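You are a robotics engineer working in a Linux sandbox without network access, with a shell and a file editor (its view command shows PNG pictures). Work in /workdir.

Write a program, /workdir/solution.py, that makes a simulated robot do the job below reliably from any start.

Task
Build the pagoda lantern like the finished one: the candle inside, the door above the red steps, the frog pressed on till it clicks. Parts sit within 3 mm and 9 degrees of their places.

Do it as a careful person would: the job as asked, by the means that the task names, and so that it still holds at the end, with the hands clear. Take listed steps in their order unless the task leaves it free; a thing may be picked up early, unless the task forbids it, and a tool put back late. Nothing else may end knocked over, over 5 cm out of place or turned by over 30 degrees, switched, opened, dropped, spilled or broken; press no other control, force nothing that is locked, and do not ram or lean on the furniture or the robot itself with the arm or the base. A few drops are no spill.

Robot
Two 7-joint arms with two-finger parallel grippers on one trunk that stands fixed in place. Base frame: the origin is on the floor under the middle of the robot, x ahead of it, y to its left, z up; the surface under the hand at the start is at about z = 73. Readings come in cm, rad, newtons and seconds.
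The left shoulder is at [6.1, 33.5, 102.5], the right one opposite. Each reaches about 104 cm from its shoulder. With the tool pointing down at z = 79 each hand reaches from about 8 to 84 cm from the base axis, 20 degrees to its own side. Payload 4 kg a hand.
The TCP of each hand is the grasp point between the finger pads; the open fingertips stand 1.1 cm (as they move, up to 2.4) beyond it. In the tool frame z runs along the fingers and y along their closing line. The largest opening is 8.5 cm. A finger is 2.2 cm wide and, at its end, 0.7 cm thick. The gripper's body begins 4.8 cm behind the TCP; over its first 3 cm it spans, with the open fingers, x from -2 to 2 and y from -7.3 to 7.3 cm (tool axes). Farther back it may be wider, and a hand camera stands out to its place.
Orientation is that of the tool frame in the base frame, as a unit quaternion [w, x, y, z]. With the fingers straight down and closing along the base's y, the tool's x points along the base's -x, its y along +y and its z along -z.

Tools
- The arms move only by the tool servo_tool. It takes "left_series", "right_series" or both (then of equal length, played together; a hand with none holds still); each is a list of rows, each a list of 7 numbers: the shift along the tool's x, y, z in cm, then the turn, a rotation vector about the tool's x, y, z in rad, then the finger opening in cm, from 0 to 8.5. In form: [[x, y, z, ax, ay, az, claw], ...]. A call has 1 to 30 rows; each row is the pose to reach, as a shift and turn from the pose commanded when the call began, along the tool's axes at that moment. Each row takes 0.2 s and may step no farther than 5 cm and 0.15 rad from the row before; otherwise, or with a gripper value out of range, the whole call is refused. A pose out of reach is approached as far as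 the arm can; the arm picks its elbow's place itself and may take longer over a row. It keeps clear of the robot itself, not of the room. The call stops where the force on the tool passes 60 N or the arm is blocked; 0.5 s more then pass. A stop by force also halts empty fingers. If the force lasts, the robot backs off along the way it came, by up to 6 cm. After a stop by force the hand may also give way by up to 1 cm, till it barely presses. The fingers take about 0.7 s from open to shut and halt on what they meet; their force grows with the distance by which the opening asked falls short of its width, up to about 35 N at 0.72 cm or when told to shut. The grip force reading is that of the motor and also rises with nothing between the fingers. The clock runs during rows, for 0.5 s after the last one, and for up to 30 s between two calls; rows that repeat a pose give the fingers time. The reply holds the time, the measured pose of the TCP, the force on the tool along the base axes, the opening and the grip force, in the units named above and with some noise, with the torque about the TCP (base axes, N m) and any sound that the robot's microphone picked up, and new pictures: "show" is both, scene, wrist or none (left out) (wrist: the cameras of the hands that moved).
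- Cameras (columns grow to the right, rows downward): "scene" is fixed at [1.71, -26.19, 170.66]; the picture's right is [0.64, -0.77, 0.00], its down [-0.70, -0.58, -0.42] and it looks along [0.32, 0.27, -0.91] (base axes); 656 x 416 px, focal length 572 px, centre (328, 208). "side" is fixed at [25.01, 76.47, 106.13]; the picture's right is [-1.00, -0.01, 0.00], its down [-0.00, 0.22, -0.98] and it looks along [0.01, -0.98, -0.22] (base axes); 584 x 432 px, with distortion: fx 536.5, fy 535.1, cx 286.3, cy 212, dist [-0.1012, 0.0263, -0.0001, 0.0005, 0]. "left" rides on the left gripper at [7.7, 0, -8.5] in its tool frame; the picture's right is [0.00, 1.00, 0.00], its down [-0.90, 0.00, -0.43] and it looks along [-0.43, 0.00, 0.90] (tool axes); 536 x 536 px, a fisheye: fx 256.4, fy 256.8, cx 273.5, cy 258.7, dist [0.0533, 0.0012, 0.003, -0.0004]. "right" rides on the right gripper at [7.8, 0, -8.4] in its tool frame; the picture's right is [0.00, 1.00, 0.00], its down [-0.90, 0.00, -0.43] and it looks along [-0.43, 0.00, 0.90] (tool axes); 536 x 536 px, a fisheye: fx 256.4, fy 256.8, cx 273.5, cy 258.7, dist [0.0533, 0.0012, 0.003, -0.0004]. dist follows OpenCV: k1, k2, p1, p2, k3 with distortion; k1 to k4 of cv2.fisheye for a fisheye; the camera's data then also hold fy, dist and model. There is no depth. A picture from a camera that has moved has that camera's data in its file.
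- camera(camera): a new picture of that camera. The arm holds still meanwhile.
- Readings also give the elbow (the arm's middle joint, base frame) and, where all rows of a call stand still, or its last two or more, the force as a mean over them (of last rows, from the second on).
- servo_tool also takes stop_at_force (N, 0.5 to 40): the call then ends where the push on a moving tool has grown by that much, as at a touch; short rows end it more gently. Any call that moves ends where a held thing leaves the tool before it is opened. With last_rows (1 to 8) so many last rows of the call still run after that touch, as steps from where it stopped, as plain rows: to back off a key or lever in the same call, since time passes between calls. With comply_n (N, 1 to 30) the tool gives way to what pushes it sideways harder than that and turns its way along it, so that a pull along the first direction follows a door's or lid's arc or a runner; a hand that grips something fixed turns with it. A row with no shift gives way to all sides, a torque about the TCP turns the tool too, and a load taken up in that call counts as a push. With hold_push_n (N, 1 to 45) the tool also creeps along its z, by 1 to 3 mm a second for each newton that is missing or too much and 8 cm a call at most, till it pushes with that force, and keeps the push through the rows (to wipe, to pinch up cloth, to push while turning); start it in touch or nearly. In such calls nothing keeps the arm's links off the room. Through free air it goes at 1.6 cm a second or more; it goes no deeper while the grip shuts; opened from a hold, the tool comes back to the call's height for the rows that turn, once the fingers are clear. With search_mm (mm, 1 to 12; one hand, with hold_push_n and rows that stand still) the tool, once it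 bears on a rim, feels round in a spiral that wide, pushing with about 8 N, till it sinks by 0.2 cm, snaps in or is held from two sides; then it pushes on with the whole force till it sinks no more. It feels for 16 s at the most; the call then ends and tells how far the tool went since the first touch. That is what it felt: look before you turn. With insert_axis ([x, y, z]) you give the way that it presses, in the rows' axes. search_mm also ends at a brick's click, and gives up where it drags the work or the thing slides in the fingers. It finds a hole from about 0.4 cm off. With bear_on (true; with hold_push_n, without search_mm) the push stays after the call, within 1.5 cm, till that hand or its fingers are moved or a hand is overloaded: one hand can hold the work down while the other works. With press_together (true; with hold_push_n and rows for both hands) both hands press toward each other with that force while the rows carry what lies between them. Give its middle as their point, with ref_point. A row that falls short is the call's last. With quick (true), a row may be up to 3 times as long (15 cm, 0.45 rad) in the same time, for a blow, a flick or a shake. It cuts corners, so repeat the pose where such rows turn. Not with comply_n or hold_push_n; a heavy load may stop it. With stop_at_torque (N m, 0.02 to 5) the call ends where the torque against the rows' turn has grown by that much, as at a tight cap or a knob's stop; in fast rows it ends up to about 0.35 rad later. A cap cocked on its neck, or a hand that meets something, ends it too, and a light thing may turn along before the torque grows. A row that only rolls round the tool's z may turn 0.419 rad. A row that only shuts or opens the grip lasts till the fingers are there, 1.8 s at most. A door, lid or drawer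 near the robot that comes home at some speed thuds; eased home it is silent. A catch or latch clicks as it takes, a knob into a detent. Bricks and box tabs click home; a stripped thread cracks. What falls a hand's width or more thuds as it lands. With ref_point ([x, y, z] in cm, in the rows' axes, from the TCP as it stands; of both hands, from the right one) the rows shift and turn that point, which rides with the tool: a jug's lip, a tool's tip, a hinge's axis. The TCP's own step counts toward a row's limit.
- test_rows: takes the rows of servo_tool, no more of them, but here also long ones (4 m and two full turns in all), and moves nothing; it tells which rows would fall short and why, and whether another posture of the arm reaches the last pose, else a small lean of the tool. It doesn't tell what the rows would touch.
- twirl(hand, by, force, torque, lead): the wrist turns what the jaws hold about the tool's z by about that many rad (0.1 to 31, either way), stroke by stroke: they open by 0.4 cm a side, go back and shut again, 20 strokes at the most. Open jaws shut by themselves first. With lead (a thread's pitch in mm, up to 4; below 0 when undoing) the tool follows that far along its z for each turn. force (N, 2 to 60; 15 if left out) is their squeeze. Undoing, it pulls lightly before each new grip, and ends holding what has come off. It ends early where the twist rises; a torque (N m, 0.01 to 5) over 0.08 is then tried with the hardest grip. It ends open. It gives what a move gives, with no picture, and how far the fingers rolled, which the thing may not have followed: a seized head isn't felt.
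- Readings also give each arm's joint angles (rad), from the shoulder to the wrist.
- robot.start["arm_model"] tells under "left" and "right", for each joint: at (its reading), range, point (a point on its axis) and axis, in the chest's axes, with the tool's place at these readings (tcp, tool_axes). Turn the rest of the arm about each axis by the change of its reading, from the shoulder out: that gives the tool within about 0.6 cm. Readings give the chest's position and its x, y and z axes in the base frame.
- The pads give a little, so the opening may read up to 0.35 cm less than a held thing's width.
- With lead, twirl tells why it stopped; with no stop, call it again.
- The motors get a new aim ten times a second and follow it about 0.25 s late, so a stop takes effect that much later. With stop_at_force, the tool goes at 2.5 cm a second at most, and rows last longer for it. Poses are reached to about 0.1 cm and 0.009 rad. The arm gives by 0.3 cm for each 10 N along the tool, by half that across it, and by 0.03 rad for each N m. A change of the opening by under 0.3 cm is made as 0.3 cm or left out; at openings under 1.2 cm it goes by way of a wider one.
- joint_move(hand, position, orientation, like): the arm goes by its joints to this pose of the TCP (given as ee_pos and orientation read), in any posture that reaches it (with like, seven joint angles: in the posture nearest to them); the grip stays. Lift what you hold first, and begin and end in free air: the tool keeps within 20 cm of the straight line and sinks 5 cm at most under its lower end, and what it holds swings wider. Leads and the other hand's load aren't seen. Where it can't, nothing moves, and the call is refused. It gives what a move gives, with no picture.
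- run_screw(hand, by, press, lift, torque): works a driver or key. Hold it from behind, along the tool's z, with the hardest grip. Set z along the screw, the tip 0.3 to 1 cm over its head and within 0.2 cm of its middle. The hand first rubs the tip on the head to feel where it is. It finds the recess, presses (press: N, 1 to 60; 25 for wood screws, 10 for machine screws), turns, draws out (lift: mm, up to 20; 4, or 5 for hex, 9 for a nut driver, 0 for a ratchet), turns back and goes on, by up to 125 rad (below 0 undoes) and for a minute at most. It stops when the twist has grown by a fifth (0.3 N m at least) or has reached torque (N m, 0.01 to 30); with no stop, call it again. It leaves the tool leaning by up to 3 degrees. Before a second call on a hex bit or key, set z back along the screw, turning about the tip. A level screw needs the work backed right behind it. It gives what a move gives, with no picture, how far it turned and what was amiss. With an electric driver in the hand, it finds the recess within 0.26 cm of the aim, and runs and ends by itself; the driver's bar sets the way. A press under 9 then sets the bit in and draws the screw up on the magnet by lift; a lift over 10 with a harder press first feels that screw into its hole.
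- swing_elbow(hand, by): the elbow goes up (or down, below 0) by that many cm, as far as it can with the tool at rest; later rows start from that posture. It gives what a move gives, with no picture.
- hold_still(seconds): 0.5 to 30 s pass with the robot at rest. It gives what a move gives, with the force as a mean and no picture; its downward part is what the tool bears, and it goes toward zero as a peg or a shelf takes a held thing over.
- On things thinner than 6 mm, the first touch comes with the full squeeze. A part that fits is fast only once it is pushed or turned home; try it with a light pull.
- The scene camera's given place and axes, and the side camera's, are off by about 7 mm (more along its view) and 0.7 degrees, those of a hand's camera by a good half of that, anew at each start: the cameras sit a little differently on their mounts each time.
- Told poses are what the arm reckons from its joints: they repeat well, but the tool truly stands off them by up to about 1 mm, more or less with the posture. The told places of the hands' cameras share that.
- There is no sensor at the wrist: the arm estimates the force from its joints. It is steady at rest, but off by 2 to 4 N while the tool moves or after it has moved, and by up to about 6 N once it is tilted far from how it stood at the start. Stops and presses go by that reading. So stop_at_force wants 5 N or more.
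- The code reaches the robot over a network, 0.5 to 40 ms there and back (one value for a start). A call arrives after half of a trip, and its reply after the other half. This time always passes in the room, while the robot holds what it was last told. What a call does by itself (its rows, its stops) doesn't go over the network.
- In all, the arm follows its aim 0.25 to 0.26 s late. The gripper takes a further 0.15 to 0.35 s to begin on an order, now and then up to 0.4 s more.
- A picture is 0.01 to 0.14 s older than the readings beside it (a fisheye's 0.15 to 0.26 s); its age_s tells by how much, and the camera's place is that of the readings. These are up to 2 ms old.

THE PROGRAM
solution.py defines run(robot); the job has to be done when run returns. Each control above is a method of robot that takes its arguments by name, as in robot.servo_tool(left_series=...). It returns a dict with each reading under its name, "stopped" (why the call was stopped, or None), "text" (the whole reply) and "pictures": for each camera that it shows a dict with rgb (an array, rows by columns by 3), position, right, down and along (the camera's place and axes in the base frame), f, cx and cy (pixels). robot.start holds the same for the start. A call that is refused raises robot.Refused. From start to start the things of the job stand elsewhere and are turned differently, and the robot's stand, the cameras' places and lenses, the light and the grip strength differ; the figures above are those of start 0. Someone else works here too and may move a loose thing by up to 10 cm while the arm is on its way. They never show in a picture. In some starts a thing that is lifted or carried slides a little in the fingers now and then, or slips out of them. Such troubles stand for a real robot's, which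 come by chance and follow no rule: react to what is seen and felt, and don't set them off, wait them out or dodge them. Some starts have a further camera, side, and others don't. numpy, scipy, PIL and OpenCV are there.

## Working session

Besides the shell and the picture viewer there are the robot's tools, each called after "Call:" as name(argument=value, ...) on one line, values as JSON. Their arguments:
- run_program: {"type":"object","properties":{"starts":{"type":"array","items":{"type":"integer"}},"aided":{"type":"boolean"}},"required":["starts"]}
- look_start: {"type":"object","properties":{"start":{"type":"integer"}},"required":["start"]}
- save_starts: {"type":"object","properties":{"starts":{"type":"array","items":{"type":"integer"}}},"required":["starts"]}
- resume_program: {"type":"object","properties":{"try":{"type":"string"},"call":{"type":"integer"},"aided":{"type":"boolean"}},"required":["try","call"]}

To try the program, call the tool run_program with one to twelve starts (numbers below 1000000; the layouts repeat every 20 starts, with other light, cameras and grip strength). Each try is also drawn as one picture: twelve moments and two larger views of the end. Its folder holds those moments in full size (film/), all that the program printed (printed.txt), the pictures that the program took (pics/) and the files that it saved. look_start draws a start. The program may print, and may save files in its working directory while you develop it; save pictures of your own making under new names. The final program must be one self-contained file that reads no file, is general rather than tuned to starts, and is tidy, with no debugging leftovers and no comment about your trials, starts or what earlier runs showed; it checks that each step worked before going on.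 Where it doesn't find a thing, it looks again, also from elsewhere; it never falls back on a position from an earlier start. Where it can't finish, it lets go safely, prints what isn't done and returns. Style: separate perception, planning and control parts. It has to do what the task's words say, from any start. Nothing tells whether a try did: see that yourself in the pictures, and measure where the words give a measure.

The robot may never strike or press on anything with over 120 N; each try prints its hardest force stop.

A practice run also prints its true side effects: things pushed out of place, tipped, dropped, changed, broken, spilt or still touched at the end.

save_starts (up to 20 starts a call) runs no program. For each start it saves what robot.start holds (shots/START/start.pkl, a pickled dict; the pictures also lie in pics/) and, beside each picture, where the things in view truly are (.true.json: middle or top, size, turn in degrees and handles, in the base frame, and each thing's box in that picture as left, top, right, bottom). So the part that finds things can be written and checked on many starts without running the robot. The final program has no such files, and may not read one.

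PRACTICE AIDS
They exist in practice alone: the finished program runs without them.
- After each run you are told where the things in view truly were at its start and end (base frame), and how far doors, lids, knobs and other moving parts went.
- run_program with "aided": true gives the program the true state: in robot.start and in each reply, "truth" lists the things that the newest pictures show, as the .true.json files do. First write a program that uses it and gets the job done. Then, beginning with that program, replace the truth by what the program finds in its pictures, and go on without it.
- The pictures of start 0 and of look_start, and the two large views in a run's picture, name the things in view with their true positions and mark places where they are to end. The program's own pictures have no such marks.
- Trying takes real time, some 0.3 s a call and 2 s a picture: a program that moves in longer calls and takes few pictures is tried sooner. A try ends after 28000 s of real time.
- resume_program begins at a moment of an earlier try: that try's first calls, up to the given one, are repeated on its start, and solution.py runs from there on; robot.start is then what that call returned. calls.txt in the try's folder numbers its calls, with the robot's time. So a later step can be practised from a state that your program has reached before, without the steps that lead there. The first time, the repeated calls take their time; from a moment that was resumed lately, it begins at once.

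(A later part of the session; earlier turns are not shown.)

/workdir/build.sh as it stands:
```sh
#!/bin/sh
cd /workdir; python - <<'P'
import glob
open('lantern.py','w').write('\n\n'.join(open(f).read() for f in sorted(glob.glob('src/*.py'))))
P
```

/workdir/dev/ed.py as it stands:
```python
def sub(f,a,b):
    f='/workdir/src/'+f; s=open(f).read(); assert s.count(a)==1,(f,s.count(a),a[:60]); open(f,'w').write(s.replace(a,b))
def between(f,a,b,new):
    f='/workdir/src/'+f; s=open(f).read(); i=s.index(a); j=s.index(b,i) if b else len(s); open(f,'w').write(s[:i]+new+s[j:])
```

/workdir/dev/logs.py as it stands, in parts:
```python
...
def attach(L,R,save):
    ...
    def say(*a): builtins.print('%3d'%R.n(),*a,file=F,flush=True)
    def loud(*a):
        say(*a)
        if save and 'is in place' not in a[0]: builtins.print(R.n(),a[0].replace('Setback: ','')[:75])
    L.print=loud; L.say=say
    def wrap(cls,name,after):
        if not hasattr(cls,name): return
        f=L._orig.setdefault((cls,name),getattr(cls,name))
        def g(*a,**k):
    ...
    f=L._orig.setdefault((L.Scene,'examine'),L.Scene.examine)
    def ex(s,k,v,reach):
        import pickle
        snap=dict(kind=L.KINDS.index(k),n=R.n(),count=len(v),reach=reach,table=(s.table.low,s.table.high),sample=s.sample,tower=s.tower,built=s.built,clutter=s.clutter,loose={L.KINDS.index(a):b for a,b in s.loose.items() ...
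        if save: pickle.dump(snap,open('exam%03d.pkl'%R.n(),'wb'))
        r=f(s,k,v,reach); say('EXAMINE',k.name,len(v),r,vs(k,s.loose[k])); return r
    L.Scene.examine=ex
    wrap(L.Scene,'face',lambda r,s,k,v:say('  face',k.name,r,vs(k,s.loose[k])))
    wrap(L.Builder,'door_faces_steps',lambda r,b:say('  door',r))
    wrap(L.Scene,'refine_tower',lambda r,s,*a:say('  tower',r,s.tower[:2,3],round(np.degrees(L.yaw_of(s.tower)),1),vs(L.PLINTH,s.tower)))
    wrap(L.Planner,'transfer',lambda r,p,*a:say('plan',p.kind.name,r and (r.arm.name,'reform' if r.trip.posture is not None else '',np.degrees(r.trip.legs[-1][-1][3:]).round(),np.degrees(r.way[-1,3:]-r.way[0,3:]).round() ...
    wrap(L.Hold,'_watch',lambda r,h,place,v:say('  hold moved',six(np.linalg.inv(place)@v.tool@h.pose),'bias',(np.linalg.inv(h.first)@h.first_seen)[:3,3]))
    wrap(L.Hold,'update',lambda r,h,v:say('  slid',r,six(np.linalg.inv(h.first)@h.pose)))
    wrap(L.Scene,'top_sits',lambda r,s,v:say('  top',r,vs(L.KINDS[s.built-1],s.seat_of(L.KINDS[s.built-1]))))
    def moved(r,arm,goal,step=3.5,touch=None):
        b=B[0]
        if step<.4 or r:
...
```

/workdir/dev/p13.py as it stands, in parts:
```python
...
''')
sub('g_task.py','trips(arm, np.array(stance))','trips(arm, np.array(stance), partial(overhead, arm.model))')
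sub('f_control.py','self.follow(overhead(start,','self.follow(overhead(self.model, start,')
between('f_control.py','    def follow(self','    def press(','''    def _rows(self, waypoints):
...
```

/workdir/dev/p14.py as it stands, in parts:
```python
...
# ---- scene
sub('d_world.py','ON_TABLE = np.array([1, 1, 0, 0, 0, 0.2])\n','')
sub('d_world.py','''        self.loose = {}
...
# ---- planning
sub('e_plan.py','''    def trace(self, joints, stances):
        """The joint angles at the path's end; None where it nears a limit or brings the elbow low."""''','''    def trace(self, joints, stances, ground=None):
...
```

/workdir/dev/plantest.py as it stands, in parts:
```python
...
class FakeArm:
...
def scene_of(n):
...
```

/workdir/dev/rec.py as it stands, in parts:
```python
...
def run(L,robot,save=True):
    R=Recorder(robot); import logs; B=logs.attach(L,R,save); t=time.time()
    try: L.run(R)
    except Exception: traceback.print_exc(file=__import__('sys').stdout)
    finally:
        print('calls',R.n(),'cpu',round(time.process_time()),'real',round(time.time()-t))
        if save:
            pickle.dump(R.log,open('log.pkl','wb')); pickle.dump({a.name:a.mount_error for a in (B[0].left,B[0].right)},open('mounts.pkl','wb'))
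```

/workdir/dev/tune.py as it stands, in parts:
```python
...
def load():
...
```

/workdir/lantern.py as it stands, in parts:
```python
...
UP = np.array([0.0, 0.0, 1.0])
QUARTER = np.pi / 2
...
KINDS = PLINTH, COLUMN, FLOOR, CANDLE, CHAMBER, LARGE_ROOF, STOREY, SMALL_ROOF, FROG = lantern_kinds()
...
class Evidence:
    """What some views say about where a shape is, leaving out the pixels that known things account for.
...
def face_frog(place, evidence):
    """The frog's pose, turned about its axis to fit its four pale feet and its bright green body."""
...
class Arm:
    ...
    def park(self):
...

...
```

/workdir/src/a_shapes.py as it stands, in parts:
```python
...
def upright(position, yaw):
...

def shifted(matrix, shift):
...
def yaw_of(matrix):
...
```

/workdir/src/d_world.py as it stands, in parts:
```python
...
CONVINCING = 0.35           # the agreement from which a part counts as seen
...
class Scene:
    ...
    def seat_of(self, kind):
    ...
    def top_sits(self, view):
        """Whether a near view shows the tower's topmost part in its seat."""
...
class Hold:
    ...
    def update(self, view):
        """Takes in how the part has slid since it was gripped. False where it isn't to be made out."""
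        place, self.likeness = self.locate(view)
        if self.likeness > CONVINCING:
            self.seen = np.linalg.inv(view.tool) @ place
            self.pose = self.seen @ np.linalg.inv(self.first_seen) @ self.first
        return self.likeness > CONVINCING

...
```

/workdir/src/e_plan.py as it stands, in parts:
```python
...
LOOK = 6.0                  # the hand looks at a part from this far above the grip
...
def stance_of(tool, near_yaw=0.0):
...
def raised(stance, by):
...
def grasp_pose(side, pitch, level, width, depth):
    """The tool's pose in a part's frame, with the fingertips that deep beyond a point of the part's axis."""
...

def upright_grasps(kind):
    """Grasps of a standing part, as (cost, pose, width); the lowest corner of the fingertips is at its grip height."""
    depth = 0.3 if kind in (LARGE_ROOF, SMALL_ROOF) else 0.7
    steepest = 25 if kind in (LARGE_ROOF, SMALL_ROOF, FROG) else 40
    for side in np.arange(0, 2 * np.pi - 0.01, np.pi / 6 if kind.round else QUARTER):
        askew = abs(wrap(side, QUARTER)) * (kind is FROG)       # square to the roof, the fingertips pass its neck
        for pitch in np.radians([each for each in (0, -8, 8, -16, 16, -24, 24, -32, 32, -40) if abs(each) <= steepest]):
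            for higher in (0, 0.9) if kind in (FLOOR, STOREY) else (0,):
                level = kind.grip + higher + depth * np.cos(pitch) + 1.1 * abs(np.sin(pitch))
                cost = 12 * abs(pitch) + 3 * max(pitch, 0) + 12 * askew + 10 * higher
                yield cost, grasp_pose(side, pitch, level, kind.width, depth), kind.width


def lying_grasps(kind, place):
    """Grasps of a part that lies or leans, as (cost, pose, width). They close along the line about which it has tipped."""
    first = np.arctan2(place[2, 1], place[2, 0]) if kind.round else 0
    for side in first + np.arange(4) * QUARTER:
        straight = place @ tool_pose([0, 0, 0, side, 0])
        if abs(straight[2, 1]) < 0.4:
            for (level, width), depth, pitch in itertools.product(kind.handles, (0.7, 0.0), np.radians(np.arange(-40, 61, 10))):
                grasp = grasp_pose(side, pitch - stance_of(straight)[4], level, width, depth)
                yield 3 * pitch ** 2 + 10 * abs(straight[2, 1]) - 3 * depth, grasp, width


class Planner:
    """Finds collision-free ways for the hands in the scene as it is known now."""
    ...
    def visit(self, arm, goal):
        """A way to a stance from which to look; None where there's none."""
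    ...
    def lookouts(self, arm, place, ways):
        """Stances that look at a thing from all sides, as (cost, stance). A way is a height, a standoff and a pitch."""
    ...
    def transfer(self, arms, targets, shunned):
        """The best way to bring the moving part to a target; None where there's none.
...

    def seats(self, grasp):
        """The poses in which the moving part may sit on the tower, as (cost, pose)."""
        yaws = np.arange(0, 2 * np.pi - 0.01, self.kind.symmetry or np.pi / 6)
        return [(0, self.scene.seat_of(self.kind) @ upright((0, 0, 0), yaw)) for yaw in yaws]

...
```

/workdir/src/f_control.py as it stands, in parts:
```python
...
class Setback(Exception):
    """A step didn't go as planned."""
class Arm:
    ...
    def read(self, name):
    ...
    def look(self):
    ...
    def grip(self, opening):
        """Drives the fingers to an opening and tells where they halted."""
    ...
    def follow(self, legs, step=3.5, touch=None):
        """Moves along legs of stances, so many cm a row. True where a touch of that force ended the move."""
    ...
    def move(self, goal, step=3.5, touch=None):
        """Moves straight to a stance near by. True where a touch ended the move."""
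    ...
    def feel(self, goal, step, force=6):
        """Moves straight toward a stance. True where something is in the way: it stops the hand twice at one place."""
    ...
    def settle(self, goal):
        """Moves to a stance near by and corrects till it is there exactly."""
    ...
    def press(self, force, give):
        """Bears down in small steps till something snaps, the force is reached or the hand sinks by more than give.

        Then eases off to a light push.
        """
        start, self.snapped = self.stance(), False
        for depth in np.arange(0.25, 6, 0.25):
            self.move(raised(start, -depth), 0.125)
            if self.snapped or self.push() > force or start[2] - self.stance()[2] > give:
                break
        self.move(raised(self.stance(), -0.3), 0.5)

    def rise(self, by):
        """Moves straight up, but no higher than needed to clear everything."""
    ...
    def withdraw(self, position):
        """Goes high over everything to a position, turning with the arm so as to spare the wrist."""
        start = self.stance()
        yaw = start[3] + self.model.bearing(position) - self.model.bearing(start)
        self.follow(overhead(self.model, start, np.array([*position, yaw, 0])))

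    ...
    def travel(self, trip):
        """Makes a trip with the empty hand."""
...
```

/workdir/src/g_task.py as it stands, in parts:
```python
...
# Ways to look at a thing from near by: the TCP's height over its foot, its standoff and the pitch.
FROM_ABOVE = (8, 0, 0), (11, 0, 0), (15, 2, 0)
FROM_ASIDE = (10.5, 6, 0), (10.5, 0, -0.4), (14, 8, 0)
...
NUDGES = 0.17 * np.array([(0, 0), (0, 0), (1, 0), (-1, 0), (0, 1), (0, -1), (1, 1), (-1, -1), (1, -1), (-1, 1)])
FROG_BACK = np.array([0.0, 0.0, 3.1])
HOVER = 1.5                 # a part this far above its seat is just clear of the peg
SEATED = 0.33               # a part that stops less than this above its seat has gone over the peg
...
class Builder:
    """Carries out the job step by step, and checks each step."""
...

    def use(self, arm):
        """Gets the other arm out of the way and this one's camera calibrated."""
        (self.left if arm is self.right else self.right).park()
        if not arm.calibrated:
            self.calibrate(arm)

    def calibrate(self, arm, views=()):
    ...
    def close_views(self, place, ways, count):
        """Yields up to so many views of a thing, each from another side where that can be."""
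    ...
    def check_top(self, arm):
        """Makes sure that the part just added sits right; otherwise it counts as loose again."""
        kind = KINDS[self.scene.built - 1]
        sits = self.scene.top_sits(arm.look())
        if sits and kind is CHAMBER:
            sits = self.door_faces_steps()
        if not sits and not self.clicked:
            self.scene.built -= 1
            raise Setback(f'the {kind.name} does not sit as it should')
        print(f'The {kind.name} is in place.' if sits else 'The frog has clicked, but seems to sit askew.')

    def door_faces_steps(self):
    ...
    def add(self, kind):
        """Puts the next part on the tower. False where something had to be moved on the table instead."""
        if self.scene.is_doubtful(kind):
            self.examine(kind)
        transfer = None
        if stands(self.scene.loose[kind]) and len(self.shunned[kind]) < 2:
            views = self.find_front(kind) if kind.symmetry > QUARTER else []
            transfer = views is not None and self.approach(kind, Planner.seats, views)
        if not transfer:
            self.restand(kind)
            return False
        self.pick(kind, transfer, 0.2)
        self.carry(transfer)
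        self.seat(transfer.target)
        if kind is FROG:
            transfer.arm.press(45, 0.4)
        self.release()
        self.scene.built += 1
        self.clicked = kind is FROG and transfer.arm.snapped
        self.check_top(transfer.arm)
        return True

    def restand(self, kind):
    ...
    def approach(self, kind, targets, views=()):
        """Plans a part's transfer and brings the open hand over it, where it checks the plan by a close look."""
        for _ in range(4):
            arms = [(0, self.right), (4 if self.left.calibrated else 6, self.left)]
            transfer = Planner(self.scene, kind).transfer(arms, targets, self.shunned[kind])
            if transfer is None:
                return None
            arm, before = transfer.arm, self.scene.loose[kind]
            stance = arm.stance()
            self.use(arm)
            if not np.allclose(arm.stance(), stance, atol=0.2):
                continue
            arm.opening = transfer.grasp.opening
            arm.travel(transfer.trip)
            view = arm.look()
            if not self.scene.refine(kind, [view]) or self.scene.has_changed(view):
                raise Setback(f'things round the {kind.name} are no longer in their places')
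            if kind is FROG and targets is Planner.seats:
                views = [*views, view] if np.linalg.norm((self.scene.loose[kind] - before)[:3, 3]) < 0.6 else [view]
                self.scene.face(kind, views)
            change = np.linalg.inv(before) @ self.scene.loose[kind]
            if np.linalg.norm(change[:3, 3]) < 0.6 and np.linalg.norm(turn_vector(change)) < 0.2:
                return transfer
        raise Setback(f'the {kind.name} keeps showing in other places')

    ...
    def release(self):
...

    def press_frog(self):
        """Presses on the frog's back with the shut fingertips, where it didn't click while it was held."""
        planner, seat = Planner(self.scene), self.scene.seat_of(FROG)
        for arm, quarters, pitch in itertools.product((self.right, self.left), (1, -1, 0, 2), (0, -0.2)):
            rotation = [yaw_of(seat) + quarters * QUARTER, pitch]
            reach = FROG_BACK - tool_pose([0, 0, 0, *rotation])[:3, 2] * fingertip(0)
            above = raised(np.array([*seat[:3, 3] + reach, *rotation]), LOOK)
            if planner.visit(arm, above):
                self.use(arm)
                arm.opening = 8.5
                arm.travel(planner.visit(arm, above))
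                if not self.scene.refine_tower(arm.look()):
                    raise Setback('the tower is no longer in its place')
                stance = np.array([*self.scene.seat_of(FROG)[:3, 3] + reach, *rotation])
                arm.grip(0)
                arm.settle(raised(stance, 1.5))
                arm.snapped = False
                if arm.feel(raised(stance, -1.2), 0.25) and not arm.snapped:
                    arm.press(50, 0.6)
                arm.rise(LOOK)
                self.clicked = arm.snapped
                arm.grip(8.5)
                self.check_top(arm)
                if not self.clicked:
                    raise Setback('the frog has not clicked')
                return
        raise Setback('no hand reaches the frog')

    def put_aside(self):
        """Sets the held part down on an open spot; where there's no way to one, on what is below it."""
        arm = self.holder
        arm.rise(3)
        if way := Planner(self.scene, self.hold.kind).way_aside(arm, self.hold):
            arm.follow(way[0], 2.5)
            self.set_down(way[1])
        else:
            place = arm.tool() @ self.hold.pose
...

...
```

```bash
cd /workdir/dev; cat > p16.py <<'E'
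from ed import *
sub('g_task.py',"""        self.seat(transfer.target)
        if kind is FROG:
            transfer.arm.press(45, 0.4)
        self.release()
        self.scene.built += 1
        self.clicked = kind is FROG and transfer.arm.snapped
        self.check_top(transfer.arm)
        return True
""","""        transfer.arm.snapped = False
        self.seat(transfer.target)
        self.release()
        self.scene.built += 1
        self.clicked = kind is FROG and transfer.arm.snapped
        self.check_top(transfer.arm)
        print(f'The {kind.name} is in place.')
        return True
""")
sub('g_task.py',"""        if not sits and not self.clicked:
            self.scene.built -= 1
            raise Setback(f'the {kind.name} does not sit as it should')
        print(f'The {kind.name} is in place.' if sits else 'The frog has clicked, but seems to sit askew.')
""","""        if not sits:
            self.scene.built -= not self.clicked
            raise Setback(f'the {kind.name} does not sit as it should')
""")
between('g_task.py',"    def press_frog(self):","    def put_aside(self):",'''    # ------------------------------------------------------------------ the frog

    def reach_frog(self):
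        """Brings an open hand over the frog on the tower. Returns the arm, its yaw in the frog's frame and its pitch."""
        planner, seat = Planner(self.scene), self.scene.seat_of(FROG)
        for arm, pitch, side in itertools.product((self.right, self.left), (0, -0.2), QUARTER * np.array([1, -1, 0, 2])):
            above = raised(stance_of(seat @ grasp_pose(side, pitch, FROG_BACK, 0, 0)), LOOK)
            if planner.visit(arm, above):
                self.use(arm)
                if trip := planner.visit(arm, above):
                    arm.opening = 8.5
                    arm.travel(trip)
                    return arm, side, pitch
        raise Setback('no hand reaches the frog')

    def turn_frog(self, arm, side, pitch, by):
        """Turns the frog on its stud."""
        seat = shifted(self.scene.seat_of(FROG), 0.1 * UP)
        start, goal = (stance_of(seat @ upright_grasp(FROG, side + half * by, pitch)) for half in (-0.5, 0.5))
        arm.opening = FROG.width + 1.8
        arm.settle(raised(start, LOOK - 1))
        if arm.feel(start, 1.5):
            raise Setback('the hand met something on its way to the frog')
        arm.settle(start)
        arm.grip(FROG.width - 0.8)
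        arm.settle(goal)
        arm.grip(FROG.width + 1.2)
        arm.rise(LOOK)

    def straighten_frog(self):
        """Makes the frog face the front, which has to be before the click. Ends as reach_frog does."""
        for _ in range(6):
            views = list(self.close_views(self.scene.seat_of(FROG), FROM_ABOVE, 2))
            arm, side, pitch = self.reach_frog()
            views.append(self.check_top(arm))
            seat = self.scene.seat_of(FROG)
            askew = yaw_of(np.linalg.inv(seat) @ face_frog(seat, Evidence(views, self.scene.table)))
            if abs(askew) < 0.07:
                return arm, side, pitch
            self.turn_frog(arm, side, pitch, np.clip(-askew, -0.9, 0.9))
        raise Setback('the frog does not turn to the front')

    def press_frog(self):
        """Presses on the frog's back with the shut fingertips till it clicks."""
        arm, side, pitch = self.straighten_frog()
        stance = stance_of(self.scene.seat_of(FROG) @ grasp_pose(side, pitch, FROG_BACK, 0, 0))
        arm.grip(0)
        arm.settle(raised(stance, 1.5))
        arm.snapped = False
        if arm.feel(raised(stance, -1.2), 0.25) and not arm.snapped:
            arm.press(50, 0.6)
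        self.clicked = arm.snapped
        arm.rise(LOOK)
        arm.grip(8.5)
        self.check_top(arm)
        if not self.clicked:
            raise Setback('the frog has not clicked')
        print('The frog has clicked.')

    # ------------------------------------------------------------------ letting go

''')
sub('g_task.py','''        """Makes sure that the part just added sits right; otherwise it counts as loose again."""
        kind = KINDS[self.scene.built - 1]
        sits = self.scene.top_sits(arm.look())
''','''        """Returns a view that shows the topmost part sitting right; otherwise that part counts as loose again."""
        kind, view = KINDS[self.scene.built - 1], arm.look()
        sits = self.scene.top_sits(view)
''')
sub('g_task.py',"""            raise Setback(f'the {kind.name} does not sit as it should')
""","""            raise Setback(f'the {kind.name} does not sit as it should')
        return view
""")
sub('g_task.py',"FROG_BACK = np.array([0.0, 0.0, 3.1])\n","FROG_BACK = 3.1             # height of the frog's back above its foot\n")
between('e_plan.py',"def upright_grasps(kind):","def lying_grasps",'''def upright_grasp(kind, side, pitch, higher=0.0):
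    """The tool's pose in a standing part's frame, with the lowest corner of the fingertips at its grip height."""
    depth = 0.3 if kind in (LARGE_ROOF, SMALL_ROOF) else 0.7
    level = kind.grip + higher + depth * np.cos(pitch) + 1.1 * abs(np.sin(pitch))
    return grasp_pose(side, pitch, level, kind.width, depth)


def upright_grasps(kind):
    """Grasps of a standing part, as (cost, pose, width)."""
    steepest = 25 if kind in (LARGE_ROOF, SMALL_ROOF, FROG) else 40
    for side in np.arange(0, 2 * np.pi - 0.01, np.pi / 6 if kind.round else QUARTER):
        askew = abs(wrap(side, QUARTER)) * (kind is FROG)       # square to the roof, the fingertips pass its neck
        for pitch in np.radians([each for each in (0, -8, 8, -16, 16, -24, 24, -32, 32, -40) if abs(each) <= steepest]):
            for higher in (0, 0.9) if kind in (FLOOR, STOREY) else (0,):
                cost = 12 * abs(pitch) + 3 * max(pitch, 0) + 12 * askew + 10 * higher
                yield cost, upright_grasp(kind, side, pitch, higher), kind.width


''')
sub('f_control.py',"""        start, self.snapped = self.stance(), False
""","""        start = self.stance()
""")
sub('d_world.py',"""        place, self.likeness = self.locate(view)
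        if self.likeness > CONVINCING:""","""        place, likeness = self.locate(view)
        if likeness > CONVINCING:""")
sub('d_world.py',"return self.likeness > CONVINCING","return likeness > CONVINCING")
E
python p16.py; ../build.sh
cat > hooks.py <<'E'
"""Own faults, to exercise the recovery code (development only)."""
import numpy as np, json, os
def attach(L,R):
    cfg=json.load(open('/workdir/dev/hooks.json'))
    rng=np.random.default_rng(abs(int(sum(R.start['right_ee_pos'])*1000+R.start['pictures']['right']['f']*1e4)))
    if not hasattr(L,'_h'): L._h=dict(carry=L.Builder.carry,seats=L.Planner.seats,face=L.face_frog)
    H=L._h; L.Builder.carry=H['carry']; L.Planner.seats=H['seats']
    if cfg.get('frog'):
        off=np.radians(rng.choice(cfg['frog']))
        def seats(p,g): return [(c,t@L.upright((0,0,0),off*(p.kind is L.FROG))) for c,t in H['seats'](p,g)]
        L.Planner.seats=seats; L.FROG_SYM=None
        nt=L.FROG.nearest_turn; L.FROG.nearest_turn=lambda yaw: off
        L.say('HOOK frog off',np.degrees(off))
    if cfg.get('drop'):
        todo={L.KINDS[i] for i in rng.choice(cfg['kinds'],cfg['drop'],replace=False)}
        def carry(b,tr):
            k=b.hold.kind
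            if k not in todo or tr.target[2,3]<74: return H['carry'](b,tr)
            todo.discard(k); arm=b.holder; way=tr.way; start=arm.stance(way[0,3])
            lifted=np.array([*start[:2],max(way[0,2],start[2]+1),*start[3:]])
            n=max(2,int(len(way)*rng.uniform(*cfg['share']))); legs=[np.array([start,lifted]),np.vstack([lifted,way[1:n]])]
            arm.follow(legs,2.5)
            tilt=rng.choice(cfg['tilt'])
            if tilt:
                s=arm.stance(); s[2]+=3; arm.move(s); s[4]=tilt
                try: arm.move(s)
                except L.Setback: pass
            L.print(f'HOOK drop {k.name} {arm.stance().round(1)}')
            arm.grip(b.hold.width+2); arm.robot.hold_still(seconds=.5); b.holder=b.hold=None
            raise L.Setback('dropped')
        L.Builder.carry=carry
E
python - <<'E'
s=open('rec.py').read()
s=s.replace("B=logs.attach(L,R,save); t=time.time()","B=logs.attach(L,R,save); t=time.time(); import hooks; hooks.attach(L,R)")
open('rec.py','w').write(s)
s=open('logs.py').read()
s=s.replace("if save and 'is in place' not in a[0]:","if save and 'is in place' not in a[0] and 'has clicked' not in a[0]:")
s=s.replace("    wrap(L.Builder,'door_faces_steps'","    wrap(L.Builder,'turn_frog',lambda r,b,arm,side,pitch,by:say('TURNED',round(np.degrees(by),1)))\n    wrap(L.Builder,'reach_frog',lambda r,b:say('  over frog',r[0].name,round(np.degrees(r[1])),r[2]))\n    wrap(L.Builder,'door_faces_steps'")
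open('logs.py','w').write(s)
E
echo '{"frog":[12,-8,25,-60]}' > hooks.json; cat ../solution.py
```

```text
import sys; sys.path[:0]=['/workdir/dev','/workdir']
import lantern, rec
def run(robot): rec.run(lantern, robot)
```

Call:
run_program(starts=[100,101,108,109,113,116], aided=true)

```text
start 100: the program ran to its end; ended at 382 s after 263 calls; force stops 0; side effects: none; picture: runs/019_start100/film.png
truly, at the start (base frame, cm): lantern plinth middle [48.3, -18.0, 74.8], turned 159.0 degrees; lantern column middle [35.0, -14.2, 75.7], turned -100.0 degrees; lantern floor middle [29.8, 2.1, 74.5], turned -177.0 degrees; red candle middle [34.8, -5.6, 74.2], turned -150.0 degrees; lantern chamber middle [53.5, -32.6, 76.2], turned 142.0 degrees; large lantern roof middle [43.2, 7.8, 75.3], turned -89.0 degrees; upper lantern storey middle [26.5, 15.4, 75.0], turned 145.0 degrees; small lantern roof middle [33.6, -31.9, 75.1], turned -95.0 degrees; frog finial middle [21.6, 5.2, 74.6], turned -178.0 degrees; finished pagoda lantern middle [57.7, 2.0, 86.9], turned -90.0 degrees; bamboo tray middle [40.0, 29.5, 73.9], turned -90.0 degrees
truly, at the end (base frame, cm): lantern plinth middle [48.3, -18.0, 74.9], turned 159.0 degrees; lantern column middle [48.3, -18.1, 78.3], turned -111.0 degrees; lantern floor middle [48.3, -18.1, 81.5], turned 159.0 degrees; red candle middle [48.3, -18.0, 83.5], turned -141.0 degrees; lantern chamber middle [48.4, -18.1, 85.5], turned 159.0 degrees; large lantern roof middle [48.3, -18.0, 90.0], turned -111.0 degrees; upper lantern storey middle [48.4, -18.0, 93.3], turned 159.0 degrees; small lantern roof middle [48.3, -18.1, 96.3], turned -111.0 degrees; frog finial middle [48.3, -18.1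, 99.1], turned 161.0 degrees; bamboo tray middle [40.0, 29.5, 73.9], turned -90.0 degrees
29 things round the column are no longer in their places
263 The lantern is finished.
calls 263 cpu 38 real 520

start 101: the program ran to its end; ended at 384 s after 251 calls; force stops 0; side effects: none; picture: runs/019_start101/film.png
truly, at the start (base frame, cm): lantern plinth middle [63.7, -3.7, 74.8], turned -18.0 degrees; lantern column middle [42.6, -0.7, 75.7], turned -105.0 degrees; lantern floor middle [36.9, 9.7, 74.5], turned -132.0 degrees; red candle middle [36.0, -29.4, 74.2], turned -27.0 degrees; lantern chamber middle [38.9, -12.7, 76.2], turned 5.0 degrees; large lantern roof middle [51.1, 15.0, 75.3], turned -89.0 degrees; upper lantern storey middle [36.6, 17.6, 75.0], turned -103.0 degrees; small lantern roof middle [48.3, -21.0, 75.1], turned -80.0 degrees; frog finial middle [41.7, 23.1, 74.6], turned -95.0 degrees; finished pagoda lantern middle [67.7, 12.0, 86.9], turned -90.0 degrees; bamboo tray middle [50.0, 39.5, 73.9], turned -90.0 degrees
truly, at the end (base frame, cm): lantern plinth middle [63.7, -3.7, 74.9], turned -18.0 degrees; lantern column middle [63.7, -3.7, 78.3], turned -108.0 degrees; lantern floor middle [63.8, -3.6, 81.5], turned -108.0 degrees; red candle middle [63.8, -3.8, 83.5], turned -15.0 degrees; lantern chamber middle [63.8, -3.7, 85.5], turned -18.0 degrees; large lantern roof middle [63.8, -3.7, 90.0], turned -108.0 degrees; upper lantern storey middle [63.8, -3.7, 93.3], turned -108.0 degrees; small lantern roof middle [63.8, -3.7, 96.3], turned -107.0 degrees; frog finial middle [63.8, -3.7, 99.1], turned -18.0 degrees; bamboo tray middle [50.0, 39.5, 73.9], turned -90.0 degrees
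251 The lantern is finished.
calls 251 cpu 30 real 507

start 108: the program ran to its end; ended at 417 s after 272 calls; force stops 0; side effects: none; picture: runs/019_start108/film.png
truly, at the start (base frame, cm): lantern plinth middle [64.5, 3.0, 74.8], turned -14.0 degrees; lantern column middle [44.0, 1.1, 75.7], turned 177.0 degrees; lantern floor middle [50.5, 9.3, 74.5], turned -78.0 degrees; red candle middle [55.2, -9.6, 74.2], turned 74.0 degrees; lantern chamber middle [48.3, -10.5, 76.2], turned 69.0 degrees; large lantern roof middle [59.3, 24.9, 75.3], turned -99.0 degrees; upper lantern storey middle [39.6, 25.6, 75.0], turned 32.0 degrees; small lantern roof middle [54.3, -21.8, 75.1], turned -73.0 degrees; frog finial middle [44.2, 16.6, 74.6], turned -105.0 degrees; bamboo tray middle [55.0, 44.5, 73.9], turned -90.0 degrees; finished pagoda lantern middle [72.7, 17.0, 86.9], turned -90.0 degrees
truly, at the end (base frame, cm): lantern plinth middle [64.5, 3.0, 74.9], turned -14.0 degrees; lantern column middle [64.6, 3.0, 78.3], turned 166.0 degrees; lantern floor middle [64.5, 3.0, 81.5], turned -104.0 degrees; red candle middle [64.5, 3.0, 83.5], turned 59.0 degrees; lantern chamber middle [64.5, 3.0, 85.5], turned -14.0 degrees; large lantern roof middle [64.6, 3.0, 90.0], turned -104.0 degrees; upper lantern storey middle [64.5, 3.1, 93.3], turned -14.0 degrees; small lantern roof middle [64.6, 3.1, 96.3], turned -104.0 degrees; frog finial middle [64.6, 3.1, 99.1], turned -16.0 degrees; bamboo tray middle [55.0, 44.5, 73.9], turned -90.0 degrees
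272 The lantern is finished.
calls 272 cpu 33 real 545

start 109: the program ran to its end; ended at 444 s after 274 calls; force stops 0; side effects: none; picture: runs/019_start109/film.png
truly, at the start (base frame, cm): lantern plinth middle [59.6, -16.8, 74.8], turned 104.0 degrees; lantern column middle [69.7, -30.5, 75.7], turned 119.0 degrees; lantern floor middle [42.6, -4.7, 74.5], turned -94.0 degrees; red candle middle [34.4, -2.3, 74.2], turned -156.0 degrees; lantern chamber middle [40.2, -34.8, 76.2], turned -166.0 degrees; large lantern roof middle [52.1, 7.2, 75.3], turned -97.0 degrees; upper lantern storey middle [36.5, 18.1, 75.0], turned 152.0 degrees; small lantern roof middle [49.8, -32.4, 75.1], turned -109.0 degrees; frog finial middle [38.8, -14.9, 74.6], turned -140.0 degrees; finished pagoda lantern middle [67.7, 7.0, 86.9], turned -90.0 degrees; bamboo tray middle [50.0, 34.5, 73.9], turned -90.0 degrees
truly, at the end (base frame, cm): lantern plinth middle [59.6, -16.8, 74.9], turned 104.0 degrees; lantern column middle [59.5, -16.8, 78.3], turned 104.0 degrees; lantern floor middle [59.5, -16.8, 81.5], turned -76.0 degrees; red candle middle [59.5, -16.7, 83.5], turned -141.0 degrees; lantern chamber middle [59.6, -16.8, 85.5], turned 104.0 degrees; large lantern roof middle [59.6, -16.8, 90.0], turned -76.0 degrees; upper lantern storey middle [59.6, -16.8, 93.3], turned -166.0 degrees; small lantern roof middle [59.6, -16.8, 96.3], turned -76.0 degrees; frog finial middle [59.6, -16.8, 99.1], turned 107.0 degrees; bamboo tray middle [50.0, 34.5, 73.9], turned -90.0 degrees
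274 The lantern is finished.
calls 274 cpu 32 real 562

start 113: the program ran to its end; ended at 364 s after 243 calls; force stops 0; side effects: none; picture: runs/019_start113/film.png
truly, at the start (base frame, cm): lantern plinth middle [65.5, -23.4, 74.8], turned 180.0 degrees; lantern column middle [48.7, -17.5, 75.7], turned 70.0 degrees; lantern floor middle [38.6, -3.0, 74.5], turned 82.0 degrees; red candle middle [39.8, -15.8, 74.2], turned -7.0 degrees; lantern chamber middle [37.0, -30.2, 76.2], turned -157.0 degrees; large lantern roof middle [50.6, 4.4, 75.3], turned -69.0 degrees; upper lantern storey middle [57.8, -9.0, 75.0], turned -85.0 degrees; small lantern roof middle [48.9, -35.4, 75.1], turned -111.0 degrees; frog finial middle [38.8, 10.7, 74.6], turned -130.0 degrees; finished pagoda lantern middle [67.7, 2.0, 86.9], turned -90.0 degrees; bamboo tray middle [50.0, 29.5, 73.9], turned -90.0 degrees
truly, at the end (base frame, cm): lantern plinth middle [65.5, -23.4, 74.9], turned 180.0 degrees; lantern column middle [65.4, -23.4, 78.3], turned 90.0 degrees; lantern floor middle [65.4, -23.4, 81.5], turned 89.0 degrees; red candle middle [65.4, -23.4, 83.5], turned -7.0 degrees; lantern chamber middle [65.5, -23.4, 85.5], turned 180.0 degrees; large lantern roof middle [65.5, -23.4, 90.0], turned -90.0 degrees; upper lantern storey middle [65.4, -23.4, 93.3], turned -91.0 degrees; small lantern roof middle [65.5, -23.4, 96.3], turned -91.0 degrees; frog finial middle [65.5, -23.4, 99.1], turned 179.0 degrees
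243 The lantern is finished.
calls 243 cpu 32 real 489

start 116: the program ran to its end; ended at 556 s after 349 calls; force stops 0; side effects: none; picture: runs/019_start116/film.png
truly, at the start (base frame, cm): lantern plinth middle [69.7, -9.0, 74.8], turned 5.0 degrees; lantern column middle [67.6, -23.2, 75.7], turned 25.0 degrees; lantern floor middle [39.1, 14.1, 74.5], turned -116.0 degrees; red candle middle [54.7, -7.4, 74.2], turned 147.0 degrees; lantern chamber middle [53.1, -15.9, 76.2], turned -137.0 degrees; large lantern roof middle [58.1, 5.9, 75.3], turned -62.0 degrees; upper lantern storey middle [43.9, 3.4, 75.0], turned -94.0 degrees; small lantern roof middle [55.5, -29.6, 75.1], turned -76.0 degrees; frog finial middle [38.3, -10.2, 74.6], turned -144.0 degrees; finished pagoda lantern middle [72.7, 7.0, 86.9], turned -90.0 degrees; bamboo tray middle [55.0, 34.5, 73.9], turned -90.0 degrees
truly, at the end (base frame, cm): lantern plinth middle [69.7, -9.0, 74.9], turned 5.0 degrees; lantern column middle [69.6, -9.0, 78.3], turned 5.0 degrees; lantern floor middle [69.6, -9.0, 81.5], turned -85.0 degrees; red candle middle [69.6, -9.0, 83.5], turned 152.0 degrees; lantern chamber middle [69.7, -9.0, 85.5], turned 5.0 degrees; large lantern roof middle [69.7, -9.0, 90.0], turned -85.0 degrees; upper lantern storey middle [69.7, -9.0, 93.3], turned -85.0 degrees; small lantern roof middle [69.7, -9.1, 96.3], turned -85.0 degrees; frog finial middle [69.8, -9.0, 99.2], turned 32.0 degrees
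210 no hand reaches the frog
220 no hand reaches the frog
227 no hand reaches the frog
234 no hand reaches the frog
241 no hand reaches the frog
248 no hand reaches the frog
255 no hand reaches the frog
262 no hand reaches the frog
269 no hand reaches the frog
276 no hand reaches the frog
283 no hand reaches the frog
290 no hand reaches the frog
297 no hand reaches the frog
304 no hand reaches the frog
311 no hand reaches the frog
318 no hand reaches the frog
325 no hand reaches the frog
332 no hand reaches the frog
339 no hand reaches the frog
346 no hand reaches the frog
349 Not done: the frog is not pressed home.
calls 349 cpu 59 real 677
```

```bash
cd /workdir/dev; cat plantest.py; for r in 100 101 108 109 113; do echo == $r; grep -A60 'The frog is in place' ../runs/019_start$r/log.txt | grep -E 'over|TURN|push|top' | cut -c1-90; done
```

```text
import sys; sys.path.insert(0,'/workdir/dev'); sys.path.insert(0,'/workdir')
from lantern import *; from data import *; import time
np.set_printoptions(precision=1,suppress=True,linewidth=200)
class FakeArm:
    def __init__(s,name,st):
        s.name=name; s.side=1 if name=='left' else -1
        s.model=Kinematics(st['arm_model'][name],pose(st['chest position'],np.array(st['chest axes']).T)); s.home=np.array([42,8*s.side,HIGH])
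        s.s=np.array([30,50*s.side,HIGH,1.2*s.side,0]); s.q=next(s.model.postures(s.s))
    def stance(s): return s.s
    def joints(s): return s.q
def scene_of(n):
    al={t['name']:t for f in glob.glob(f'/workdir/shots/{n}/pics/*.true.json') for t in json.load(open(f))['things']}; sam=al['finished pagoda lantern']
    sc=Scene(); c=np.array(sam['centre'][:2]); sc.table=Table(c+[-37.7,-46.5],c+[6.3,55]); sc.sample=truepose(sam); sc.tower=truepose(al['lantern plinth'])
    sc.loose={KINDS[i]:truepose(al[n]) for n,i in NAMES.items() if i}
    sc.clutter=grid(c[0]-17.7+np.arange(-10,10,.5),c[1]+27.5+np.arange(-10,10,.5),TABLE).reshape(-1,3)
    return sc
def tell(T,p,k):
    if T is None: return '  NONE(%d)     '%len(list(p.grasps()))
    g=T.grasp.stance; d=T.way[-1]
    return '%s%s%4d%4d%5d%4d %.1f %d'%(T.arm.name[0],' ' if T.trip.posture is None else '*',np.degrees(wrap(g[3])),np.degrees(g[4]),np.degrees(d[3]-g[3]),np.degrees(d[4]),T.grasp.opening-T.grasp.width,np.degrees(tilt_of(T.target)))
if __name__=='__main__':
  lying=sys.argv[1]=='l'; rng=np.random.default_rng(0)
  for n in map(int,sys.argv[1+lying:]):
    st=pickle.load(open(f'/workdir/shots/{n}/start.pkl','rb')); sc=scene_of(n); arms=[FakeArm(h,st) for h in('right','left')]; out=[]; t=time.time()
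    for k in KINDS[1:]:
        if lying: sc.loose[k]=k.shape.resting(turn(UP*rng.uniform(0,7))@k.rotations([rng.choice(k.lying)])[0],sc.loose[k][:3,3]); out.append('%3d'%np.degrees(tilt_of(sc.loose[k])))
        p=Planner(sc,k); T=p.transfer([(0,arms[0]),(5,arms[1])],Planner.free_places if lying else Planner.seats,[])
        out.append(tell(T,p,k))
        if T is not None and not lying:
            d=stance_of(T.target@T.grasp.pose,T.way[-1,3]); T.arm.q=T.arm.model.trace(T.trip.joints,np.vstack([raised(T.grasp.stance,LOOK),*T.way,raised(d,LOOK)])); T.arm.s=raised(d,LOOK)
        del sc.loose[k]; sc.built+=1
    print('%2d'%n,'|'.join(out),round(time.time()-t),flush=True)
== 100
232   over frog right 90 0
233   top True err [-0.    0.01 -0.1 ] -23 tilt 0
239 TURNED -21.7
248   over frog right 90 0
249   top True err [ 0.   -0.08 -0.1 ] -1 tilt 0
252   push 6 True gap 1.40 [0.4 0.6 1.3] 
253   push 7 True gap 1.41 [0.2 0.1 1.6] 
254   push None False gap 0.23 [0.2 0.3 5.8] 
255   push None False gap 0.47 [-0.1  0.4  9.2] 
256   push None False gap 0.66 [ 0.   1.3 12.7] 
257   push None False gap 0.83 [-1.   0.4 16.4] snap
261   top True err [-0.01  0.04  0.  ] -2 tilt 0
== 101
217   over frog right 90 -0.2
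218   top True err [-0.08 -0.06 -0.1 ] 63 tilt 0
225 TURNED 51.6
226   over frog right 90 -0.2
227   top True err [-0.08  0.   -0.1 ] 10 tilt 0
234 TURNED 10.4
235   over frog right 90 -0.2
236   top True err [ 0.02 -0.04 -0.1 ] 1 tilt 0
239   push 6 True gap 1.36 [ 0.3 -0.1  2.2] 
240   push 7 True gap 1.36 [0.3 0.3 2.1] 
241   push None False gap 0.26 [0.2 0.2 5.5] 
242   push None False gap 0.50 [0.  0.1 7.7] 
243   push None False gap 0.74 [ 0.1 -0.1 10.3] 
244   push None False gap 0.97 [ 0.3 -0.4 13.7] 
245   push None False gap 1.15 [-0.1 -1.3 15.6] 
246   push None False gap 1.36 [-0.1 -0.7 18.9] snap
250   top True err [-0.07 -0.01  0.  ] 1 tilt 0
== 108
235   over frog left 90 -0.2
236   top True err [ 0.1  -0.03 -0.1 ] 61 tilt 0
245 TURNED 51.6
246   over frog left 90 -0.2
247   top True err [ 0.06  0.14 -0.1 ] 8 tilt 0
254 TURNED 8.1
255   over frog left 90 -0.2
256   top True err [-0.01  0.06 -0.1 ] 2 tilt 0
259   push 6 True gap 1.30 [ 2.3 -1.3 -0.2] 
260   push 7 True gap 1.30 [ 1.9 -0.6  1.3] 
261   push None False gap 0.23 [ 1.4 -0.8  2.7] 
262   push None False gap 0.46 [ 0.8 -0.1  7.4] 
263   push None False gap 0.70 [ 1.1 -0.5 10.1] 
264   push None False gap 0.93 [ 1.2 -0.6 12.4] 
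265   push None False gap 1.12 [ 1.2  0.2 14.9] 
266   push None False gap 1.32 [ 1.   1.  17.3] snap
270   top True err [-0.02  0.02  0.  ] 2 tilt 0
== 109
224   over frog right 90 0
225   top True err [ 0.08  0.16 -0.1 ] -22 tilt 0
231 TURNED -22.8
241   over frog right 90 0
242   top True err [ 0.03  0.18 -0.1 ] 3 tilt 0
248 TURNED 4.7
258   over frog right 90 0
259   top True err [ 0.03  0.15 -0.1 ] -2 tilt 0
262   push 6 True gap 1.38 [-1.1  0.7  0.2] 
263   push 7 True gap 1.38 [-1.2  0.8  1.1] 
264   push None False gap 0.23 [-1.6  1.6  3.2] 
265   push None False gap 0.46 [-1.2  1.6  7.9] 
266   push None False gap 0.67 [-0.9  2.1  9.9] 
267   push None False gap 0.89 [ 0.2  1.  13.3] 
268   push None False gap 1.09 [-2.6 -0.4 17. ] snap
272   top True err [0.04 0.16 0.  ] -3 tilt 0
== 113
209   over frog right -90 0
210   top True err [-0.01  0.01 -0.1 ] -11 tilt 0
217 TURNED -12.5
228   over frog right -90 0
229   top True err [-0.01 -0.04 -0.1 ] 1 tilt 0
232   push 6 True gap 1.34 [-0.1 -1.1 -0.1] 
233   push 7 True gap 1.32 [-0.3 -0.4  0.8] 
234   push None False gap 0.23 [-0.3 -0.4  4.5] 
235   push None False gap 0.49 [ 0.3 -1.   8.5] 
236   push None False gap 0.72 [ 1.4 -0.6 11.9] 
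237   push None False gap 0.89 [-1.   0.6 14. ] 
238   push None False gap 1.10 [-0.7 -0.7 16.7] snap
242   top True err [-0.05  0.01  0.  ] 1 tilt 0
```

```bash
cd /workdir/dev; cat > p17.py <<'E'
from ed import *
between('e_plan.py',"def upright_grasp(kind","def lying_grasps",'''def upright_grasps(kind):
    """Grasps of a standing part, as (cost, pose, width); the lowest corner of the fingertips is at its grip height."""
    depth = 0.3 if kind in (LARGE_ROOF, SMALL_ROOF) else 0.7
    steepest = 25 if kind in (LARGE_ROOF, SMALL_ROOF, FROG) else 40
    for side in np.arange(0, 2 * np.pi - 0.01, np.pi / 6 if kind.round else QUARTER):
        askew = abs(wrap(side, QUARTER)) * (kind is FROG)       # square to the roof, the fingertips pass its neck
        for pitch in np.radians([each for each in (0, -8, 8, -16, 16, -24, 24, -32, 32, -40) if abs(each) <= steepest]):
            for higher in (0, 0.9) if kind in (FLOOR, STOREY) else (0,):
                level = kind.grip + higher + depth * np.cos(pitch) + 1.1 * abs(np.sin(pitch))
                cost = 12 * abs(pitch) + 3 * max(pitch, 0) + 12 * askew + 10 * higher
                yield cost, grasp_pose(side, pitch, level, kind.width, depth), kind.width


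''')
sub('e_plan.py','''    def seats(self, grasp):''','''    def over_frog(self, arms):
        """An arm, its way to above the frog on the tower and its grasp of it, in the frog's frame; None where there are none."""
        options = []
        for (arm_cost, arm), (cost, grasp, _) in itertools.product(arms, upright_grasps(FROG)):
            above = raised(stance_of(self.scene.seat_of(FROG) @ grasp), LOOK + 1)
            options.append((arm_cost + cost + 0.5 * abs(wrap(above[3] - arm.stance()[3])), arm, grasp, above))
        for _, arm, grasp, above in sorted(options, key=lambda option: option[0]):
            if trip := self.visit(arm, above):
                return arm, trip, grasp
        return None

    def seats(self, grasp):''')
between('g_task.py',"    def reach_frog(self):","        arm.opening = FROG.width + 1.8",'''    def reach_frog(self):
        """Brings an open hand over the frog on the tower. Returns the arm and its grasp, in the frog's frame."""
        for _ in range(3):
            if way := Planner(self.scene).over_frog(self.arms()):
                arm, trip, grasp = way
                if self.use(arm):
                    arm.opening = 8.5
                    arm.travel(trip)
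                    return arm, grasp
        raise Setback('no hand reaches the frog')

    def turn_frog(self, arm, grasp, by):
        """Turns the frog on its stud."""
        start, goal = (stance_of(self.scene.seat_of(FROG) @ upright(0.1 * UP, half * by) @ grasp) for half in (-0.5, 0.5))
''')
sub('g_task.py',"arm, side, pitch = self.reach_frog()","arm, grasp = self.reach_frog()")
sub('g_task.py',"""                return arm, side, pitch
            self.turn_frog(arm, side, pitch, np""","""                return arm, grasp
            self.turn_frog(arm, grasp, np""")
sub('g_task.py',"""        arm, side, pitch = self.straighten_frog()
        stance = stance_of(self.scene.seat_of(FROG) @ grasp_pose(side, pitch, FROG_BACK, 0, 0))
""","""        arm, grasp = self.straighten_frog()
        stance = stance_of(self.scene.seat_of(FROG) @ grasp_pose(*stance_of(grasp)[3:], FROG_BACK, 0, 0))
""")
sub('g_task.py',"""        self.clicked = arm.snapped
        arm.rise(LOOK)""","""        self.clicked = arm.snapped
        arm.rise(LOOK - 2)""")
sub('g_task.py',"FROG_BACK = 3.1 ","FROG_BACK = 3.2 ")
sub('g_task.py',"FROM_ABOVE = (8, 0, 0), (11, 0, 0), (15, 2, 0)","FROM_ABOVE = (8, 0, 0), (11, 0, 0), (15, 2, 0), (7.5, 2, -0.35)")
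sub('g_task.py','''    def use(self, arm):
        """Gets the other arm out of the way and this one's camera calibrated."""
        (self.left if arm is self.right else self.right).park()
        if not arm.calibrated:
            self.calibrate(arm)
''','''    def arms(self):
        """Both arms, as (cost, arm); the right one is preferred."""
        return [(0, self.right), (4 if self.left.calibrated else 6, self.left)]

    def use(self, arm):
        """Gets the other arm out of the way and this one's camera calibrated. False where this one had to move for that."""
        (self.left if arm is self.right else self.right).park()
        if arm.calibrated:
            return True
        self.calibrate(arm)
        return False
''')
sub('g_task.py',"""            arms = [(0, self.right), (4 if self.left.calibrated else 6, self.left)]
            transfer = Planner(self.scene, kind).transfer(arms, targets, self.shunned[kind])
""","""            transfer = Planner(self.scene, kind).transfer(self.arms(), targets, self.shunned[kind])
""")
sub('g_task.py',"""            stance = arm.stance()
            self.use(arm)
            if not np.allclose(arm.stance(), stance, atol=0.2):
                continue
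""","""            if not self.use(arm):
                continue
""")
s=open('logs.py').read()
s=s.replace("lambda r,b,arm,side,pitch,by:","lambda r,b,arm,grasp,by:").replace("round(np.degrees(r[1])),r[2]","np.degrees(L.stance_of(r[1])[3:]).round()")
open('logs.py','w').write(s)
E
python p17.py; ../build.sh; cat > frogreach.py <<'E'
from plantest import *
for n in range(20):
    st=pickle.load(open(f'/workdir/shots/{n}/start.pkl','rb')); sc=scene_of(n); arms=[FakeArm(h,st) for h in('right','left')]
    sc.loose={}; sc.built=9; p=Planner(sc); o=[]
    for a in arms:
        r=p.over_frog([(0,a)]); o.append(r and np.degrees(stance_of(r[2])[3:]).round())
    print(n,sc.tower[:2,3],o,len(list(p.lookouts(arms[0],sc.seat_of(FROG),FROM_ABOVE))))
E
python frogreach.py
```

```text
0 [ 48.3 -18. ] [array([-180.,    0.]), array([-90., -16.])] 30
1 [63.7 -3.7] [array([90., -8.]), array([ 90., -16.])] 3
2 [58.5 -3.5] [array([90.,  0.]), array([-90.,   8.])] 20
3 [42.3 -8.9] [array([90.,  0.]), array([-180.,    0.])] 32
4 [56.4 -3.1] [array([0., 0.]), array([90., -8.])] 24
5 [54.8  5.8] [array([0., 8.]), array([90.,  0.])] 9
6 [ 51.8 -11. ] [array([0., 0.]), array([90., -8.])] 30
7 [56.1 -4.2] [array([90.,  0.]), array([90., -8.])] 25
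8 [64.5  3. ] [array([ 90., -24.]), array([90., -8.])] 3
9 [ 59.6 -16.8] [array([-90.,   0.]), array([-90., -24.])] 29
10 [62.9 -7.7] [array([90., -8.]), array([ 90., -16.])] 12
11 [58.  -3.2] [array([90.,  0.]), array([90., -8.])] 23
12 [52.1 -0.7] [array([90.,  0.]), array([-90.,   0.])] 29
13 [ 65.5 -23.4] [array([-180.,    0.]), None] 17
14 [56.8 -1. ] [array([-90.,   0.]), array([0., 0.])] 21
15 [ 59.  -16.4] [array([-90.,   0.]), array([-90., -24.])] 30
16 [69.7 -9. ] [array([ 90., -16.]), None] 3
17 [52.4 -4.9] [array([-180.,    0.]), array([-90.,   0.])] 30
18 [ 58.9 -18. ] [array([0., 0.]), array([ 90., -24.])] 30
19 [ 55.6 -14.6] [array([0., 0.]), array([ 90., -16.])] 20
```

```bash
cd /workdir/dev; echo '{"frog":[12,0],"drop":3,"kinds":[1,2,3,4,5,6,7,8],"share":[0.1,0.6],"tilt":[0,0.6,-0.6,0.8]}' > hooks.json
```

```text
(no output)
```

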